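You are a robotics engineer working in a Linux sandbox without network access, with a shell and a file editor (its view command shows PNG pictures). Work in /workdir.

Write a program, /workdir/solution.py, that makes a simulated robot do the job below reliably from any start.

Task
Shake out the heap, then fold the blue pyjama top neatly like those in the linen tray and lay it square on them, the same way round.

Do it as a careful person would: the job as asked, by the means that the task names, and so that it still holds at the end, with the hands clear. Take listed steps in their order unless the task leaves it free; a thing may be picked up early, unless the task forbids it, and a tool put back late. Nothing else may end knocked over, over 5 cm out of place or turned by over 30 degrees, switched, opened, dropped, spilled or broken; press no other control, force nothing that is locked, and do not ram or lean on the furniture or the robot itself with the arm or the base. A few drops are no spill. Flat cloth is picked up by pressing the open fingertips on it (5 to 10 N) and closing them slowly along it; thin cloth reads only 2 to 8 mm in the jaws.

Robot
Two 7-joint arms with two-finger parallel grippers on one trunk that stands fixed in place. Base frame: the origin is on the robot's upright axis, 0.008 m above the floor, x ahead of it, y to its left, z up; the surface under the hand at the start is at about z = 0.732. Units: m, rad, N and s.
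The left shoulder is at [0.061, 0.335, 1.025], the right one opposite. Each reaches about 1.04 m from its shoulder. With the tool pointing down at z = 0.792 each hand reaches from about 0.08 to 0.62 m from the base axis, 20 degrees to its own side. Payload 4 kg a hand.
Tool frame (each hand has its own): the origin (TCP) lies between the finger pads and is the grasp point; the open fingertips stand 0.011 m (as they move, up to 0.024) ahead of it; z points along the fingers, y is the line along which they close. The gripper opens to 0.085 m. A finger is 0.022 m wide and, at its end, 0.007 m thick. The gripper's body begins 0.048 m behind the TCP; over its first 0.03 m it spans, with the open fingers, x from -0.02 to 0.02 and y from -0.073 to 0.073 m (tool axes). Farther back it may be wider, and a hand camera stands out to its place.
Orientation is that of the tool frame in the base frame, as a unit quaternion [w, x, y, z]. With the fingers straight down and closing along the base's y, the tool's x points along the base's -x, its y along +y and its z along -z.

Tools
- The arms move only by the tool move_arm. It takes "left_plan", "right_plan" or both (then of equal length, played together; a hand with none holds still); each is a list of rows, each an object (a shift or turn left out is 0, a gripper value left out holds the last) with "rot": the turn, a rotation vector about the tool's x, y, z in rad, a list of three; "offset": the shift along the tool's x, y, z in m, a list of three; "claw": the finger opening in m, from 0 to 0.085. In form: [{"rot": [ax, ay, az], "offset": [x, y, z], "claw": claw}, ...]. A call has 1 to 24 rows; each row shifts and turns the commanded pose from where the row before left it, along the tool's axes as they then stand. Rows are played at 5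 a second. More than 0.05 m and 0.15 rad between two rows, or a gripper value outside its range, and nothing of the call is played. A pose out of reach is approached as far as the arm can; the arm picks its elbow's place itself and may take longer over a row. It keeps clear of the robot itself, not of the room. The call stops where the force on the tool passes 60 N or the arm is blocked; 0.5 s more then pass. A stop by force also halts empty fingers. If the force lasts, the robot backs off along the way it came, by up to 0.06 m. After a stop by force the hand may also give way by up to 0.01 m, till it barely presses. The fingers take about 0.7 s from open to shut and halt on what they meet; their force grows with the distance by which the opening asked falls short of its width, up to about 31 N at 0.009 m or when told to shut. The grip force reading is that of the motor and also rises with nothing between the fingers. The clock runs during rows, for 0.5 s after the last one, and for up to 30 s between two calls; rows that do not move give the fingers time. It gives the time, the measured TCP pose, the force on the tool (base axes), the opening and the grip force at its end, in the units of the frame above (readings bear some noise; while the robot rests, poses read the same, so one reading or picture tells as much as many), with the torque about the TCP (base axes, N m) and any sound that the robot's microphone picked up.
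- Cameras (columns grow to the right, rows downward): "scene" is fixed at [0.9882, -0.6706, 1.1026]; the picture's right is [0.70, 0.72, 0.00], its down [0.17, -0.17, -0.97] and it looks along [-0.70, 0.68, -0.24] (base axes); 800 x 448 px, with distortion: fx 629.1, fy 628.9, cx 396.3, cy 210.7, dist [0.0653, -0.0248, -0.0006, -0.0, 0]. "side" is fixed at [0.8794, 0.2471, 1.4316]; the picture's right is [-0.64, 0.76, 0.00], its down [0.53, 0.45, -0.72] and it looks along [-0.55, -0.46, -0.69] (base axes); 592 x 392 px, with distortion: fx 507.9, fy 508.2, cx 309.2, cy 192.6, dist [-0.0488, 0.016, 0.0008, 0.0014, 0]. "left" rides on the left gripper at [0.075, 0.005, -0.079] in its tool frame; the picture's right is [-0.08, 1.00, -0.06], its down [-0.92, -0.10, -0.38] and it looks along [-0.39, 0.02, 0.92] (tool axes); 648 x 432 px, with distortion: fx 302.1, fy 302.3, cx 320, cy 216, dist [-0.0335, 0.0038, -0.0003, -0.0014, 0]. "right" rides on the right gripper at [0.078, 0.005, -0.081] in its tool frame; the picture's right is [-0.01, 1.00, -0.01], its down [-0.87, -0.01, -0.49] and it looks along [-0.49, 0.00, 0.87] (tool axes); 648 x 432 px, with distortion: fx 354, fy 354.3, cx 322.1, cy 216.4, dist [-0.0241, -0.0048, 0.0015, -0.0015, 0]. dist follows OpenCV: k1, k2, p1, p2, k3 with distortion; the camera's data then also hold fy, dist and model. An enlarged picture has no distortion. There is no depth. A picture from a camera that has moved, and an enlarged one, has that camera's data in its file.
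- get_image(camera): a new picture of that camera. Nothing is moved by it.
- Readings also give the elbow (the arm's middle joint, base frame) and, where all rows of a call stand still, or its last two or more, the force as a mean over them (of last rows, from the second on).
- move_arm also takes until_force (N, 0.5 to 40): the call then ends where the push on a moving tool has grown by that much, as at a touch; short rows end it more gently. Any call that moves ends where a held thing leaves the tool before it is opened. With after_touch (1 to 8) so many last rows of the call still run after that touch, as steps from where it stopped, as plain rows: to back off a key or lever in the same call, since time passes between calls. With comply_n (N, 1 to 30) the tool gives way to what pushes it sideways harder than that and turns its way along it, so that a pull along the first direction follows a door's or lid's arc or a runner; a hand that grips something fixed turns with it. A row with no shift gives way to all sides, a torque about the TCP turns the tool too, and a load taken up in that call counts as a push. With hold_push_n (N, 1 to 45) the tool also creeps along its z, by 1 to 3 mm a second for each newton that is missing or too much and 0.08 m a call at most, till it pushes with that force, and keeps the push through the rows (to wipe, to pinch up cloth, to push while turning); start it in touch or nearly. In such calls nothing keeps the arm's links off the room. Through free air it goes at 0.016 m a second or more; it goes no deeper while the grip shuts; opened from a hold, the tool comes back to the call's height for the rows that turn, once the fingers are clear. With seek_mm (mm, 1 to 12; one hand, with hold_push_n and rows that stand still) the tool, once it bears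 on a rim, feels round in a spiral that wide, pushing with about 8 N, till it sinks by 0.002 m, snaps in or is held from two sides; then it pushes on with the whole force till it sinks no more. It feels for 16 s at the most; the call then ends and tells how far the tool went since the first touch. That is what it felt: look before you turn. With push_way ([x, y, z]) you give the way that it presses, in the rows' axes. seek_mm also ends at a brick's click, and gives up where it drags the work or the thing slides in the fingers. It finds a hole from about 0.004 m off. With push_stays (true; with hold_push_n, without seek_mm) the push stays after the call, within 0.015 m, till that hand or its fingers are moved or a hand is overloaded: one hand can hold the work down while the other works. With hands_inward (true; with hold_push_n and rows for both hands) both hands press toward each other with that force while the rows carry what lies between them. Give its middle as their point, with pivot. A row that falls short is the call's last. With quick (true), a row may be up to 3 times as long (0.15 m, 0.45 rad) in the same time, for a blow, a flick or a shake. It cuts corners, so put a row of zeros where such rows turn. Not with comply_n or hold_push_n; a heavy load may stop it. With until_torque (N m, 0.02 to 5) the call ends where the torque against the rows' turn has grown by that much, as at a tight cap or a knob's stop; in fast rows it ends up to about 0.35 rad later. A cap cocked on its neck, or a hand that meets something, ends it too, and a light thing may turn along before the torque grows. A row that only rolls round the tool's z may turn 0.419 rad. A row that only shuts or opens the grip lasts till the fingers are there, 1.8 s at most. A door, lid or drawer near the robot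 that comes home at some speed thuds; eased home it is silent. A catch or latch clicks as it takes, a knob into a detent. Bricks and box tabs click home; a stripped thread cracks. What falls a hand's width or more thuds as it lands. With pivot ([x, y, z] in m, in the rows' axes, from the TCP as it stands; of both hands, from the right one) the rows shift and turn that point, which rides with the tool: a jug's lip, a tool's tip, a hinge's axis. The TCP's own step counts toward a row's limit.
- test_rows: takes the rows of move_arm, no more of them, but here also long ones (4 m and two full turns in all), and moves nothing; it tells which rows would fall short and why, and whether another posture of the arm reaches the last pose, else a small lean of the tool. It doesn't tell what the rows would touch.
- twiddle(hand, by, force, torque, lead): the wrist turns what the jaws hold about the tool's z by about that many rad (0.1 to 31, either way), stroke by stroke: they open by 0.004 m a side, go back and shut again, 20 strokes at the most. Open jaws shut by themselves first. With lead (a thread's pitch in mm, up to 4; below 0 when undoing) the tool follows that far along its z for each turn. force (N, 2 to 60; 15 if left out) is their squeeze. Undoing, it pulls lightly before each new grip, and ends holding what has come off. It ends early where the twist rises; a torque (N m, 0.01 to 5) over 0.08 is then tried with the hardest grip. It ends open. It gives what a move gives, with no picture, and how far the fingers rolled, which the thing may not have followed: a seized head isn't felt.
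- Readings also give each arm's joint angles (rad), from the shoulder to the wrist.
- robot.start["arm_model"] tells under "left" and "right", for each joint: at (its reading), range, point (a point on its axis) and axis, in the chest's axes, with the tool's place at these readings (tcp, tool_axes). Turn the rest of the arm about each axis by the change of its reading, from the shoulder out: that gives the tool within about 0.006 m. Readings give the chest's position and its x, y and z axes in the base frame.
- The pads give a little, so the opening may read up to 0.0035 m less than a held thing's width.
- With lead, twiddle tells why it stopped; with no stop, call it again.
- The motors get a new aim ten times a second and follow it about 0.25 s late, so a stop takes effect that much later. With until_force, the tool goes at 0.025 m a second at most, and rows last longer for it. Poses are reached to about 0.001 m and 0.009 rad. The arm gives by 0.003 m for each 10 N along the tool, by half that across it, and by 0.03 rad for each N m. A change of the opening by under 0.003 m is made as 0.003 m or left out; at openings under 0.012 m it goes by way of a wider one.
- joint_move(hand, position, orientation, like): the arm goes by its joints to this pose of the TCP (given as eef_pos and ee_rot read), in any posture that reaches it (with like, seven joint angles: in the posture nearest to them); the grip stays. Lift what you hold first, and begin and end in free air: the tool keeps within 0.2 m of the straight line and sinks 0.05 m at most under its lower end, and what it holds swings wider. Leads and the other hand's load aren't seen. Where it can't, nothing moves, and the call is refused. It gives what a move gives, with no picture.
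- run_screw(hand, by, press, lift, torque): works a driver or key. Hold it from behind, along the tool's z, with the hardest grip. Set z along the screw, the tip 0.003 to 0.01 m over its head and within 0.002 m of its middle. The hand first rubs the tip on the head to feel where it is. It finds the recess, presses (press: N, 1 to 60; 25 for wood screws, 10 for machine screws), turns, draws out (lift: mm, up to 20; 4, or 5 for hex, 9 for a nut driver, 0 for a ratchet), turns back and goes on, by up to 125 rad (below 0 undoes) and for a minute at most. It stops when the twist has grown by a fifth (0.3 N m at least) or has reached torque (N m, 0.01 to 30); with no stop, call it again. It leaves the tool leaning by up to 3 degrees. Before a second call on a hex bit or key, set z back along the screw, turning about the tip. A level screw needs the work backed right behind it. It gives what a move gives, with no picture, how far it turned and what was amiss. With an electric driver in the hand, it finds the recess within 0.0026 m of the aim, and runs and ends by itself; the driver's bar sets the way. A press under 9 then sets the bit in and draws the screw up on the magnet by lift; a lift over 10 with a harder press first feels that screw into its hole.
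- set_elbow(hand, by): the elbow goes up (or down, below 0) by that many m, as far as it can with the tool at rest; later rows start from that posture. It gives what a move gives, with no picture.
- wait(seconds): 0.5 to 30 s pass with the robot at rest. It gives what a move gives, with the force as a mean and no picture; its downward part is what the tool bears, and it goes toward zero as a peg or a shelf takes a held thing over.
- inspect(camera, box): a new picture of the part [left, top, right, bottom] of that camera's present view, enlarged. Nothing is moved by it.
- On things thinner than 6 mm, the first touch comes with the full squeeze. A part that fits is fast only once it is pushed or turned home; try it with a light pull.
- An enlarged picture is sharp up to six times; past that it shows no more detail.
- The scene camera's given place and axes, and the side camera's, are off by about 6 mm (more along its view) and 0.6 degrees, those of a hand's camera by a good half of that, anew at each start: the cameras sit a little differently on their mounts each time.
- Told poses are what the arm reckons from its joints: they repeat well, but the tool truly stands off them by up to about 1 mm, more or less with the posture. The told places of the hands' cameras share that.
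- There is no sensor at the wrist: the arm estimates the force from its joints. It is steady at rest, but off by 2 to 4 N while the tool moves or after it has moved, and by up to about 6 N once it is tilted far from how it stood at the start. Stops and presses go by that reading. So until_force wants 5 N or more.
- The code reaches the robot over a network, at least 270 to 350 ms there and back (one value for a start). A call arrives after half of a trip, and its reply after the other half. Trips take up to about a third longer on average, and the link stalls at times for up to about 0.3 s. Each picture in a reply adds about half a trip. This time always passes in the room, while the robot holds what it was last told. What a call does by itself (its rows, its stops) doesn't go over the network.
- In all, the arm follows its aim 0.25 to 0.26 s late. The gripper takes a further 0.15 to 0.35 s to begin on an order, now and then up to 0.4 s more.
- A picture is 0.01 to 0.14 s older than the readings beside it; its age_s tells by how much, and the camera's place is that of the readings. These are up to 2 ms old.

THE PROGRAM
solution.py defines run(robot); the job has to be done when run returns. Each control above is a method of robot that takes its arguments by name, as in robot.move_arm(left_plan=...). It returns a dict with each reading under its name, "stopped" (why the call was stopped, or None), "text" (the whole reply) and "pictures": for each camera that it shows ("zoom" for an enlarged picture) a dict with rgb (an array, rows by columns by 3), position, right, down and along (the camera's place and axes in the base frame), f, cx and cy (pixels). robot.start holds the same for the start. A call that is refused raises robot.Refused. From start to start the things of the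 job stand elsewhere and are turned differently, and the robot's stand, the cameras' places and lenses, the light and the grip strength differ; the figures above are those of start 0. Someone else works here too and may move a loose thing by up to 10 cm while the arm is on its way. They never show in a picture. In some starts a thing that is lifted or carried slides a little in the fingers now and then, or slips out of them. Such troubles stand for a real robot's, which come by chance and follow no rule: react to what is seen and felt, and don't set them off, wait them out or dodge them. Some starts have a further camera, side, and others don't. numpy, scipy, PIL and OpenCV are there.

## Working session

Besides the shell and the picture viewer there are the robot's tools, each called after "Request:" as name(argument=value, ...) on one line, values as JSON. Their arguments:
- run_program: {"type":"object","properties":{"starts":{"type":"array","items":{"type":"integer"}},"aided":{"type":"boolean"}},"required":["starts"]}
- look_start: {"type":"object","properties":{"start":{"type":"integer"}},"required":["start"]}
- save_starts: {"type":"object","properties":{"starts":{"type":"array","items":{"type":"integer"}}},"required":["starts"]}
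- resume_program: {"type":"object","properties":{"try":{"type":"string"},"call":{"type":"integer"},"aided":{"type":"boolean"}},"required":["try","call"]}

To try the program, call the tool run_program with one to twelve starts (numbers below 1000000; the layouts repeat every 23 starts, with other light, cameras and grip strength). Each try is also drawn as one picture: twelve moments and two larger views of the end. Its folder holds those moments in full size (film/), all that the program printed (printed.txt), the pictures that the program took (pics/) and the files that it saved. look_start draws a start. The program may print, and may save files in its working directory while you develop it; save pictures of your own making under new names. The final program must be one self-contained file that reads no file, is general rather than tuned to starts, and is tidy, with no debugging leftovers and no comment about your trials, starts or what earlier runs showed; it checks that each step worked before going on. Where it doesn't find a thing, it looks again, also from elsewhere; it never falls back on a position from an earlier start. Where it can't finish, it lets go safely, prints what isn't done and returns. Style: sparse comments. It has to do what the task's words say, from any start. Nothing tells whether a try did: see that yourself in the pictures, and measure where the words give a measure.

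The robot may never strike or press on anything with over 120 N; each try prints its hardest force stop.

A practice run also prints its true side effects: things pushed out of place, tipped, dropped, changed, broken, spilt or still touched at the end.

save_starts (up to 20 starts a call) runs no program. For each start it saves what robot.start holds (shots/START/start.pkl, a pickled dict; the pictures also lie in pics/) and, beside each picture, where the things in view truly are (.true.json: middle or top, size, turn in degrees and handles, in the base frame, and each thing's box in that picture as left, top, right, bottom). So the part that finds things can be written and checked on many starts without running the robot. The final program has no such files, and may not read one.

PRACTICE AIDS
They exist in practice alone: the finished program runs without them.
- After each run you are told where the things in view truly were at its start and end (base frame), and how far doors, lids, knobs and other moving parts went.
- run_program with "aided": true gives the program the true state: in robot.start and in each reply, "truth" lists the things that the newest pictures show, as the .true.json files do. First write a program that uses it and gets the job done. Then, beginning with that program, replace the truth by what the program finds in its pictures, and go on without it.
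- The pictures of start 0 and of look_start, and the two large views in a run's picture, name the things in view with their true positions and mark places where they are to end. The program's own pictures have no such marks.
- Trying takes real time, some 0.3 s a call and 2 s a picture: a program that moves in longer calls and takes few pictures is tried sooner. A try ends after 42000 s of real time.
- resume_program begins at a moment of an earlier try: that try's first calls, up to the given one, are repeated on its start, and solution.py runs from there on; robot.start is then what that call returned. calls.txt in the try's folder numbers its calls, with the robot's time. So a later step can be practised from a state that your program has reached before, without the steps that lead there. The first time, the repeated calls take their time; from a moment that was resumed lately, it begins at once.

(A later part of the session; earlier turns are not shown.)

View /workdir/view/a.jpg

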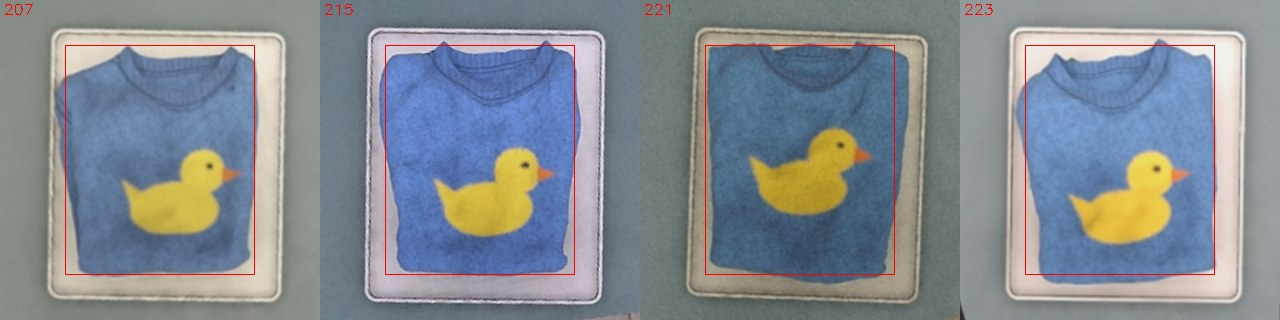

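Request:
run_program(starts=[230,231,233,235,237,238,239,243,244,246,251,252])

```text
start 230: the program ran to its end; ended at 457 s after 180 calls; force stops 0; side effects: none; picture: runs/049_start230/film.png
truly, at the start (base frame, m): blue pyjama top middle [0.64, -0.133, 0.763], its own corners (two of the hem, then the upper outer ends) [[0.722, -0.094, 0.733], [0.621, -0.112, 0.733], [0.549, -0.108, 0.733], [0.67, -0.19, 0.733]], the middle of its top edge [0.547, -0.152, 0.738], 19% lying open; folded green pyjama top middle [0.614, -0.356, 0.768], turned -100.0 degrees; folded pink pyjama top middle [0.611, -0.369, 0.747], turned -102.0 degrees; linen tray middle [0.612, -0.36, 0.737], turned -101.0 degrees; wash tub middle [0.768, 0.261, 0.777], turned -104.0 degrees
truly, at the end (base frame, m): blue pyjama top middle [0.606, -0.351, 0.79], its own corners (two of the hem, then the upper outer ends) [[0.687, -0.339, 0.784], [0.671, -0.393, 0.783], [0.658, -0.329, 0.795], [0.651, -0.38, 0.788]], the middle of its top edge [0.72, -0.373, 0.78], 27% lying open

start 231: the program ran to its end; ended at 1195 s after 416 calls; force stops 0; side effects: none; picture: runs/049_start231/film.png
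truly, at the start (base frame, m): blue pyjama top middle [0.591, -0.058, 0.773], its own corners (two of the hem, then the upper outer ends) [[0.508, -0.096, 0.744], [0.53, -0.057, 0.744], [0.557, 0.04, 0.748], [0.648, -0.113, 0.745]], the middle of its top edge [0.619, 0.013, 0.759], 22% lying open; folded green pyjama top middle [0.601, -0.392, 0.779], turned -112.0 degrees; folded pink pyjama top middle [0.596, -0.396, 0.758], turned -115.0 degrees; linen tray middle [0.598, -0.396, 0.748], turned -114.0 degrees; wash tub middle [0.769, 0.248, 0.788], turned -106.0 degrees
truly, at the end (base frame, m): blue pyjama top middle [0.586, -0.382, 0.802], its own corners (two of the hem, then the upper outer ends) [[0.646, -0.394, 0.792], [0.635, -0.418, 0.798], [0.671, -0.375, 0.8], [0.64, -0.434, 0.796]], the middle of its top edge [0.692, -0.435, 0.791], 29% lying open
Trying again: the fingers caught no cloth
Trying again: the top does not lie neatly on the pile

start 233: the program ran to its end; ended at 457 s after 179 calls; force stops 0; side effects: none; picture: runs/049_start233/film.png
truly, at the start (base frame, m): blue pyjama top middle [0.63, -0.088, 0.774], its own corners (two of the hem, then the upper outer ends) [[0.634, -0.141, 0.744], [0.621, -0.09, 0.744], [0.647, 0.022, 0.75], [0.704, -0.124, 0.743]], the middle of its top edge [0.595, -0.059, 0.788], 19% lying open; folded green pyjama top middle [0.635, -0.352, 0.778], turned -94.0 degrees; folded pink pyjama top middle [0.633, -0.362, 0.757], turned -97.0 degrees; linen tray middle [0.633, -0.357, 0.748], turned -96.0 degrees
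truly, at the end (base frame, m): blue pyjama top middle [0.629, -0.352, 0.803], its own corners (two of the hem, then the upper outer ends) [[0.693, -0.306, 0.79], [0.702, -0.385, 0.796], [0.695, -0.328, 0.799], [0.68, -0.368, 0.799]], the middle of its top edge [0.747, -0.37, 0.792], 28% lying open

start 235: the program ran to its end; ended at 429 s after 167 calls; force stops 0; side effects: none; picture: runs/049_start235/film.png
truly, at the start (base frame, m): blue pyjama top middle [0.625, -0.078, 0.774], its own corners (two of the hem, then the upper outer ends) [[0.719, -0.053, 0.751], [0.628, -0.063, 0.751], [0.476, -0.03, 0.75], [0.7, -0.138, 0.75]], the middle of its top edge [0.53, -0.063, 0.755], 25% lying open; folded green pyjama top middle [0.676, -0.424, 0.785], turned -65.0 degrees; folded pink pyjama top middle [0.679, -0.433, 0.764], turned -68.0 degrees; wash tub middle [0.771, 0.28, 0.794], turned -72.0 degrees; linen tray middle [0.677, -0.429, 0.755], turned -67.0 degrees
truly, at the end (base frame, m): blue pyjama top middle [0.666, -0.425, 0.809], its own corners (two of the hem, then the upper outer ends) [[0.719, -0.338, 0.802], [0.728, -0.418, 0.801], [0.704, -0.367, 0.807], [0.708, -0.435, 0.808]], the middle of its top edge [0.775, -0.379, 0.797], 28% lying open

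start 237: the program ran to its end; ended at 567 s after 216 calls; force stops 0; side effects: none; picture: runs/049_start237/film.png
truly, at the start (base frame, m): blue pyjama top middle [0.603, -0.003, 0.78], its own corners (two of the hem, then the upper outer ends) [[0.588, 0.056, 0.749], [0.609, 0.018, 0.75], [0.638, -0.035, 0.749], [0.489, -0.003, 0.749]], the middle of its top edge [0.64, -0.055, 0.767], 20% lying open; folded green pyjama top middle [0.645, -0.317, 0.784], turned -78.0 degrees; folded pink pyjama top middle [0.648, -0.322, 0.763], turned -80.0 degrees; linen tray middle [0.645, -0.323, 0.754], turned -79.0 degrees
truly, at the end (base frame, m): blue pyjama top middle [0.636, -0.311, 0.806], its own corners (two of the hem, then the upper outer ends) [[0.706, -0.275, 0.802], [0.708, -0.348, 0.803], [0.681, -0.291, 0.807], [0.683, -0.333, 0.805]], the middle of its top edge [0.755, -0.276, 0.796], 31% lying open
Trying again: a side was not folded straight

start 238: the program ran to its end; ended at 1570 s after 529 calls; force stops 0; side effects: none; picture: runs/049_start238/film.png
truly, at the start (base frame, m): blue pyjama top middle [0.607, -0.061, 0.758], its own corners (two of the hem, then the upper outer ends) [[0.616, 0.003, 0.732], [0.6, -0.072, 0.756], [0.555, 0.029, 0.732], [0.681, -0.171, 0.732]], the middle of its top edge [0.513, -0.033, 0.732], 21% lying open; folded green pyjama top middle [0.563, -0.381, 0.767], turned -101.0 degrees; folded pink pyjama top middle [0.559, -0.395, 0.746], turned -103.0 degrees; linen tray middle [0.561, -0.385, 0.736], turned -102.0 degrees; wash tub middle [0.806, 0.237, 0.776], turned -106.0 degrees
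truly, at the end (base frame, m): blue pyjama top middle [0.553, -0.377, 0.792], its own corners (two of the hem, then the upper outer ends) [[0.575, -0.326, 0.792], [0.592, -0.446, 0.78], [0.632, -0.367, 0.782], [0.596, -0.399, 0.791]], the middle of its top edge [0.669, -0.41, 0.779], 28% lying open
Trying again: the top does not lie neatly on the pile
Trying again: the top could not be spread out flat

start 239: the program ran to its end; ended at 550 s after 210 calls; force stops 0; side effects: none; picture: runs/049_start239/film.png
truly, at the start (base frame, m): blue pyjama top middle [0.631, -0.132, 0.771], its own corners (two of the hem, then the upper outer ends) [[0.7, -0.181, 0.74], [0.673, -0.129, 0.739], [0.619, -0.02, 0.739], [0.614, -0.217, 0.739]], the middle of its top edge [0.621, -0.182, 0.74], 22% lying open; folded green pyjama top middle [0.584, -0.491, 0.774], turned -68.0 degrees; folded pink pyjama top middle [0.585, -0.503, 0.753], turned -71.0 degrees; linen tray middle [0.584, -0.496, 0.743], turned -69.0 degrees
truly, at the end (base frame, m): blue pyjama top middle [0.58, -0.493, 0.798], its own corners (two of the hem, then the upper outer ends) [[0.619, -0.438, 0.795], [0.655, -0.517, 0.796], [0.653, -0.472, 0.788], [0.636, -0.476, 0.785]], the middle of its top edge [0.696, -0.448, 0.785], 30% lying open
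Trying again: the top slipped from the fingers

start 243: the program ran to its end; ended at 1424 s after 484 calls; force stops 0; side effects: none; picture: runs/049_start243/film.png
truly, at the start (base frame, m): blue pyjama top middle [0.652, 0.081, 0.765], its own corners (two of the hem, then the upper outer ends) [[0.706, 0.095, 0.745], [0.689, 0.119, 0.732], [0.573, 0.104, 0.732], [0.718, 0.125, 0.732]], the middle of its top edge [0.675, 0.059, 0.735], 16% lying open; wash tub middle [0.766, 0.39, 0.776], turned -84.0 degrees
truly, at the end (base frame, m): blue pyjama top middle [0.696, -0.349, 0.789], its own corners (two of the hem, then the upper outer ends) [[0.767, -0.339, 0.78], [0.743, -0.407, 0.783], [0.739, -0.345, 0.797], [0.761, -0.357, 0.78]], the middle of its top edge [0.81, -0.389, 0.779], 29% lying open
Trying again: the top does not lie neatly on the pile
Trying again: the fingers caught no cloth
Trying again: the fingers caught no cloth
Trying again: the top could not be spread out flat
Trying again: the top slipped from the fingers

start 244: the program ran to its end; ended at 494 s after 190 calls; force stops 0; side effects: none; picture: runs/049_start244/film.png
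truly, at the start (base frame, m): blue pyjama top middle [0.663, -0.14, 0.762], its own corners (two of the hem, then the upper outer ends) [[0.731, -0.15, 0.733], [0.71, -0.131, 0.733], [0.629, -0.076, 0.733], [0.728, -0.206, 0.733]], the middle of its top edge [0.68, -0.168, 0.734], 19% lying open; folded green pyjama top middle [0.628, -0.378, 0.768], turned -116.0 degrees; folded pink pyjama top middle [0.622, -0.381, 0.747], turned -119.0 degrees; linen tray middle [0.625, -0.382, 0.737], turned -118.0 degrees; wash tub middle [0.844, 0.249, 0.777], turned -108.0 degrees
truly, at the end (base frame, m): blue pyjama top middle [0.627, -0.364, 0.792], its own corners (two of the hem, then the upper outer ends) [[0.709, -0.384, 0.782], [0.664, -0.407, 0.783], [0.694, -0.371, 0.797], [0.647, -0.388, 0.79]], the middle of its top edge [0.736, -0.407, 0.779], 29% lying open

start 246: the program ran to its end; ended at 1897 s after 676 calls; force stops 0; side effects: none; picture: runs/049_start246/film.png
truly, at the start (base frame, m): blue pyjama top middle [0.634, -0.022, 0.768], its own corners (two of the hem, then the upper outer ends) [[0.653, -0.097, 0.739], [0.631, -0.046, 0.74], [0.566, 0.031, 0.739], [0.709, -0.03, 0.739]], the middle of its top edge [0.609, 0.041, 0.748], 19% lying open; folded green pyjama top middle [0.663, -0.348, 0.774], turned -93.0 degrees; folded pink pyjama top middle [0.661, -0.36, 0.753], turned -96.0 degrees; linen tray middle [0.662, -0.353, 0.743], turned -94.0 degrees
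truly, at the end (base frame, m): blue pyjama top middle [0.653, -0.329, 0.798], its own corners (two of the hem, then the upper outer ends) [[0.744, -0.306, 0.796], [0.72, -0.378, 0.789], [0.697, -0.414, 0.785], [0.681, -0.36, 0.8]], the middle of its top edge [0.767, -0.331, 0.789], 28% lying open
A move was stopped: stopped in row 3 (right hand): the held thing left the tool; the commanded pose is now the measured one
Trying again: the top slipped from the fingers
Trying again: the top does not lie neatly on the pile
Trying again: the top does not lie neatly on the pile
Trying again: the top could not be spread out flat

start 251: the program ran to its end; ended at 440 s after 170 calls; force stops 0; side effects: none; picture: runs/049_start251/film.png
truly, at the start (base frame, m): blue pyjama top middle [0.642, -0.084, 0.766], its own corners (two of the hem, then the upper outer ends) [[0.652, -0.041, 0.732], [0.668, -0.092, 0.733], [0.642, -0.2, 0.732], [0.587, -0.04, 0.732]], the middle of its top edge [0.639, -0.113, 0.788], 18% lying open; folded green pyjama top middle [0.582, -0.467, 0.767], turned -114.0 degrees; folded pink pyjama top middle [0.576, -0.472, 0.746], turned -117.0 degrees; linen tray middle [0.578, -0.471, 0.737], turned -116.0 degrees; wash tub middle [0.822, 0.23, 0.776], turned -97.0 degrees
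truly, at the end (base frame, m): blue pyjama top middle [0.573, -0.466, 0.79], its own corners (two of the hem, then the upper outer ends) [[0.654, -0.464, 0.79], [0.628, -0.512, 0.787], [0.645, -0.463, 0.793], [0.621, -0.496, 0.787]], the middle of its top edge [0.677, -0.521, 0.779], 29% lying open

start 252: the program ran to its end; ended at 768 s after 267 calls; force stops 0; side effects: none; picture: runs/049_start252/film.png
truly, at the start (base frame, m): blue pyjama top middle [0.639, -0.032, 0.779], its own corners (two of the hem, then the upper outer ends) [[0.575, -0.02, 0.749], [0.615, -0.019, 0.75], [0.69, -0.028, 0.749], [0.578, 0.018, 0.749]], the middle of its top edge [0.666, 0.018, 0.75], 18% lying open; wash tub middle [0.812, 0.257, 0.793], turned -89.0 degrees
truly, at the end (base frame, m): blue pyjama top middle [0.644, -0.442, 0.808], its own corners (two of the hem, then the upper outer ends) [[0.711, -0.422, 0.8], [0.698, -0.469, 0.804], [0.709, -0.406, 0.811], [0.689, -0.44, 0.798]], the middle of its top edge [0.767, -0.439, 0.794], 31% lying open
```

```bash
cd /workdir/dev; cmp /workdir/solution.py ../runs/049_start230/solution.py && echo "solution.py is the version that ran"; python3 end.py ../runs/049_start*
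```

```text
solution.py is the version that ran
230   size [ -1. -12.] turn -1 fill 0.96 edges [ 3.  1. -8.  1.] out [1. 4. 3.] collar 2 tray moved 5 mm -1 deg [306. 267.]
231   size [ 5. 10.] turn -2 fill 0.89 edges [ 3. 10.  3. 10.] out [13.  5.  3.] collar -8 tray moved 14 mm -1 deg [304. 264.]
233   size [5. 8.] turn 2 fill 0.89 edges [ 8.  3. -4. 15.] out [ 6. 12.  4.] collar -5 tray moved 9 mm 1 deg [304. 264.]
235   size [ 9. -3.] turn -1 fill 0.92 edges [ 5.  9. -1.  1.] out [6. 2. 2.] collar -9 tray moved 3 mm -0 deg [307. 267.]
237   size [7. 6.] turn 4 fill 0.94 edges [ 9.  7. 12. -1.] out [2. 4. 2.] collar 17 tray moved 9 mm -0 deg [303. 263.]
238   size [4. 5.] turn 0 fill 0.89 edges [5. 5. 1. 9.] out [12. 10.  5.] collar -6 tray moved 6 mm -0 deg [298. 258.]
239   size [11.  6.] turn 0 fill 0.89 edges [ 8.  8. -3. 13.] out [ 9. 10.  6.] collar -0 tray moved 10 mm 0 deg [300. 261.]
243   size [6. 1.] turn 1 fill 0.93 edges [ 3.  6. -2.  5.] out [3. 3. 2.] collar -4 tray moved 15 mm 3 deg [303. 263.]
244   size [-3.  7.] turn 0 fill 0.94 edges [ 7. -5.  9.  1.] out [4. 2. 3.] collar 0 tray moved 14 mm 1 deg [306. 266.]
246   size [1. 9.] turn 6 fill 0.91 edges [ 6.  2. 16.  2.] out [ 3. 11.  4.] collar 8 tray moved 19 mm -4 deg [306. 266.]
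251   size [ 4. -2.] turn -2 fill 0.93 edges [ 4.  5. -9. 11.] out [5. 7. 3.] collar -9 tray moved 8 mm 0 deg [304. 264.]
252   size [7. 7.] turn 3 fill 0.93 edges [17. -3.  7.  8.] out [4. 3. 4.] collar 9 tray moved 3 mm -0 deg [304. 264.]
```

View /workdir/view/a.jpg

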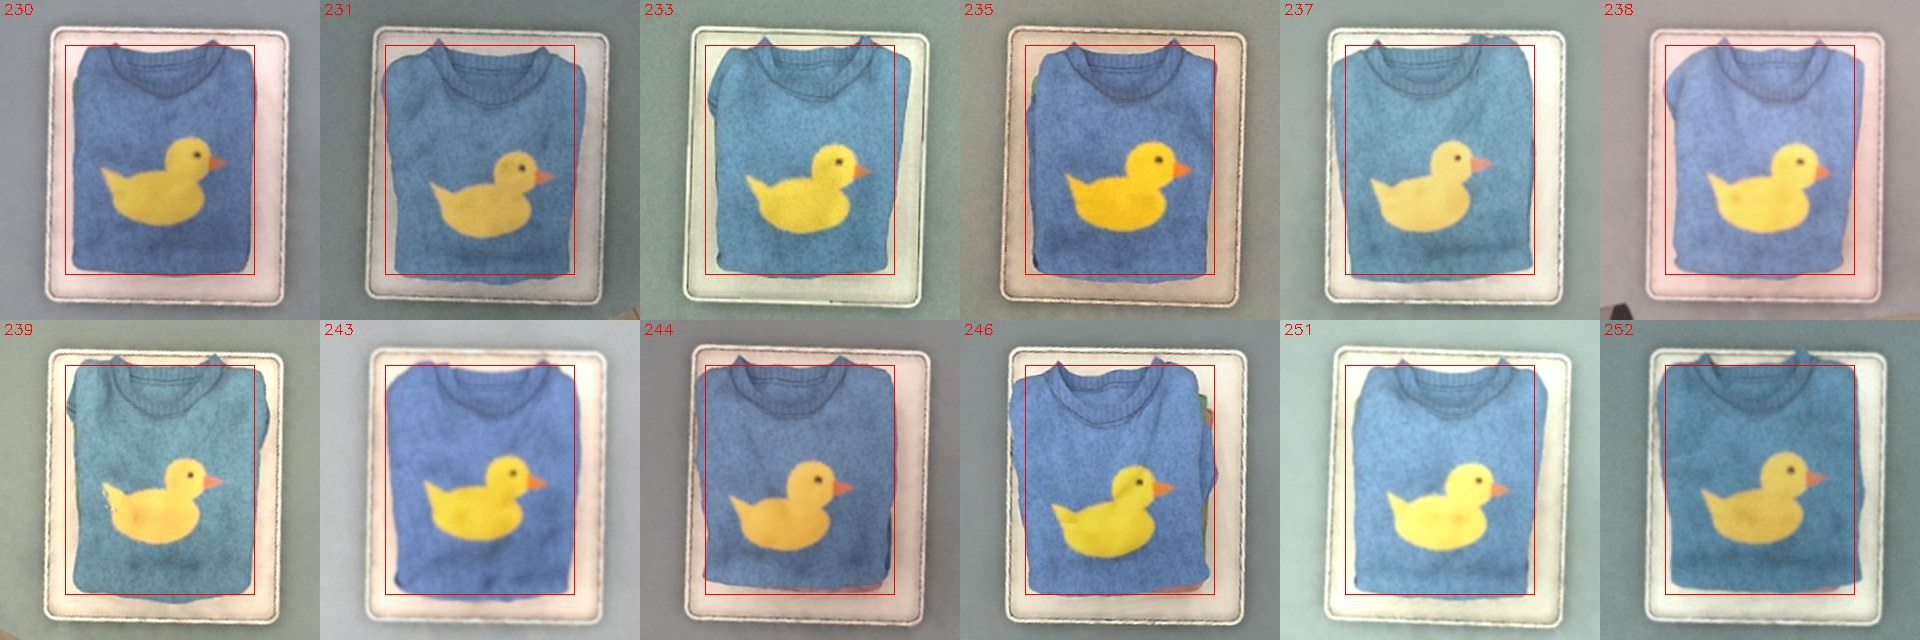

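View /workdir/runs/049_start246/film.png

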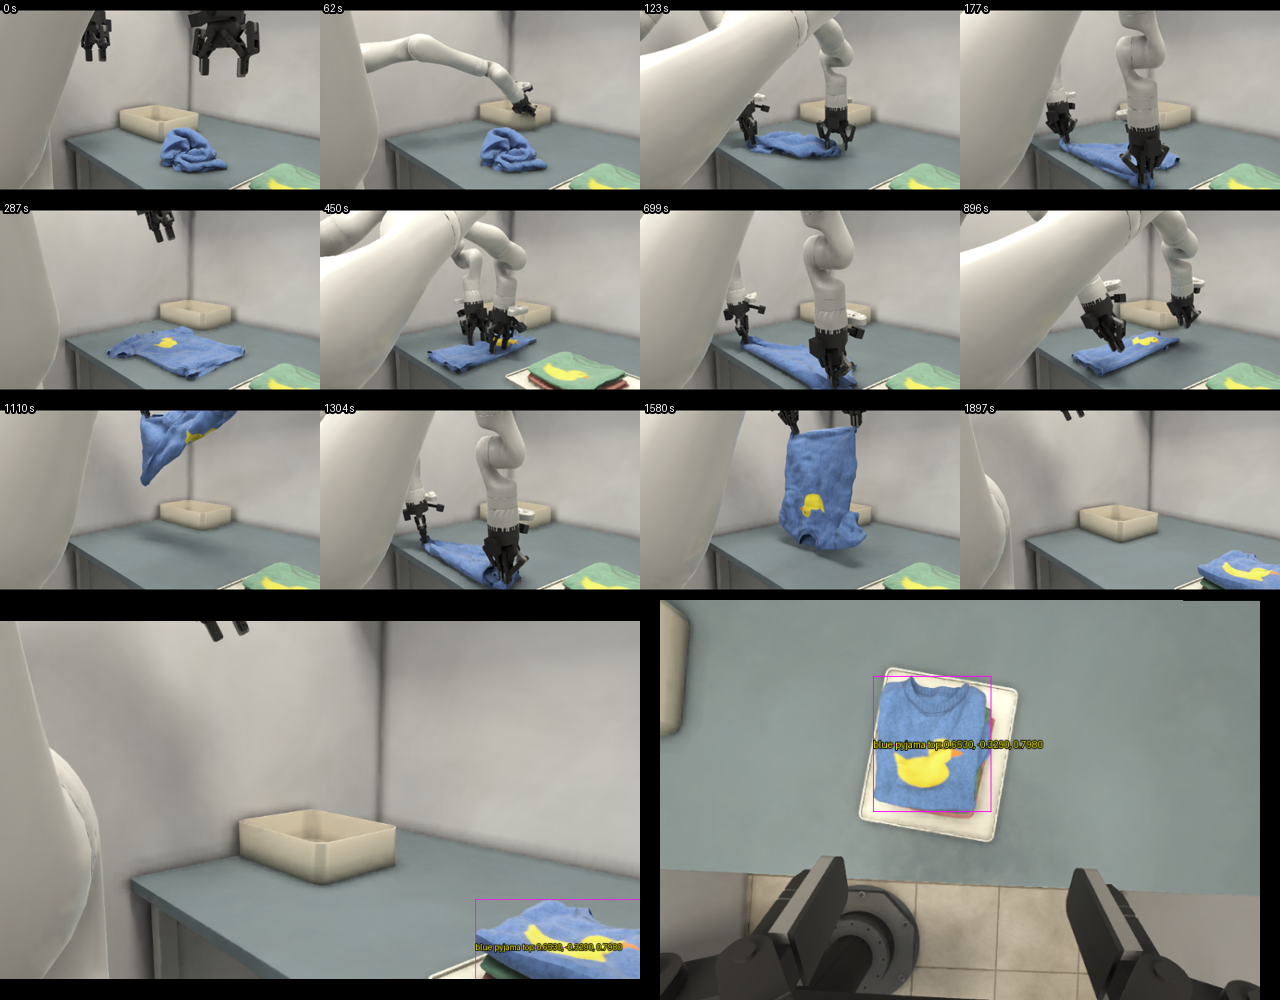

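```bash
cd /workdir; for d in runs/049_start*; do echo $d $(( $(stat -c %Y $d/film) - $(stat -c %Y $d/solution.py) )) s; done; python3 -m py_compile solution.py && echo compiles; grep -nE "open\(|imwrite|pickle|truth|np\.load|np\.save|json|import os" solution.py; grep -n "#" solution.py; grep -n "print(" solution.py; echo; for k in "slipped" "caught no cloth" "not lie neatly" "not folded straight" "could not be spread" "Not done" "Trying"; do n=0; for d in runs/04[89]_start*; do [ -f $d/calls.txt ] && grep -q "$k" $d/printed.txt && n=$((n+1)); done; echo "$k: $n of the finished tries"; done
```

```text
runs/049_start230 3517 s
runs/049_start231 7917 s
runs/049_start233 3369 s
runs/049_start235 3256 s
runs/049_start237 4849 s
runs/049_start238 10999 s
runs/049_start239 4863 s
runs/049_start243 10006 s
runs/049_start244 4228 s
runs/049_start246 13322 s
runs/049_start251 3315 s
runs/049_start252 6393 s
compiles
31:# The last two come from measuring a thing of which a picture shows too little.
385:# The left half of a flat top, neck to hem, from its middle: toward the collar, and to the left.
1210:        # Hanging slack between splayed hands, the sides stay tucked in.
211:                    print("A move was stopped:", stopped)
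609:    def pile_print(self, view):
634:            found = self.pile_print(view)
641:                found = self.pile_print(view)
648:                sights.append((view, self.pile_print(view)))
1127:                print("Trying again:", error)
1262:                print("Trying again: the top does not lie neatly on the pile")
1265:                print("Trying again:", error)
1279:            print("Not done:", error)

slipped: 4 of the finished tries
caught no cloth: 2 of the finished tries
not lie neatly: 4 of the finished tries
not folded straight: 1 of the finished tries
could not be spread: 3 of the finished tries
Not done: 0 of the finished tries
Trying: 7 of the finished tries
```

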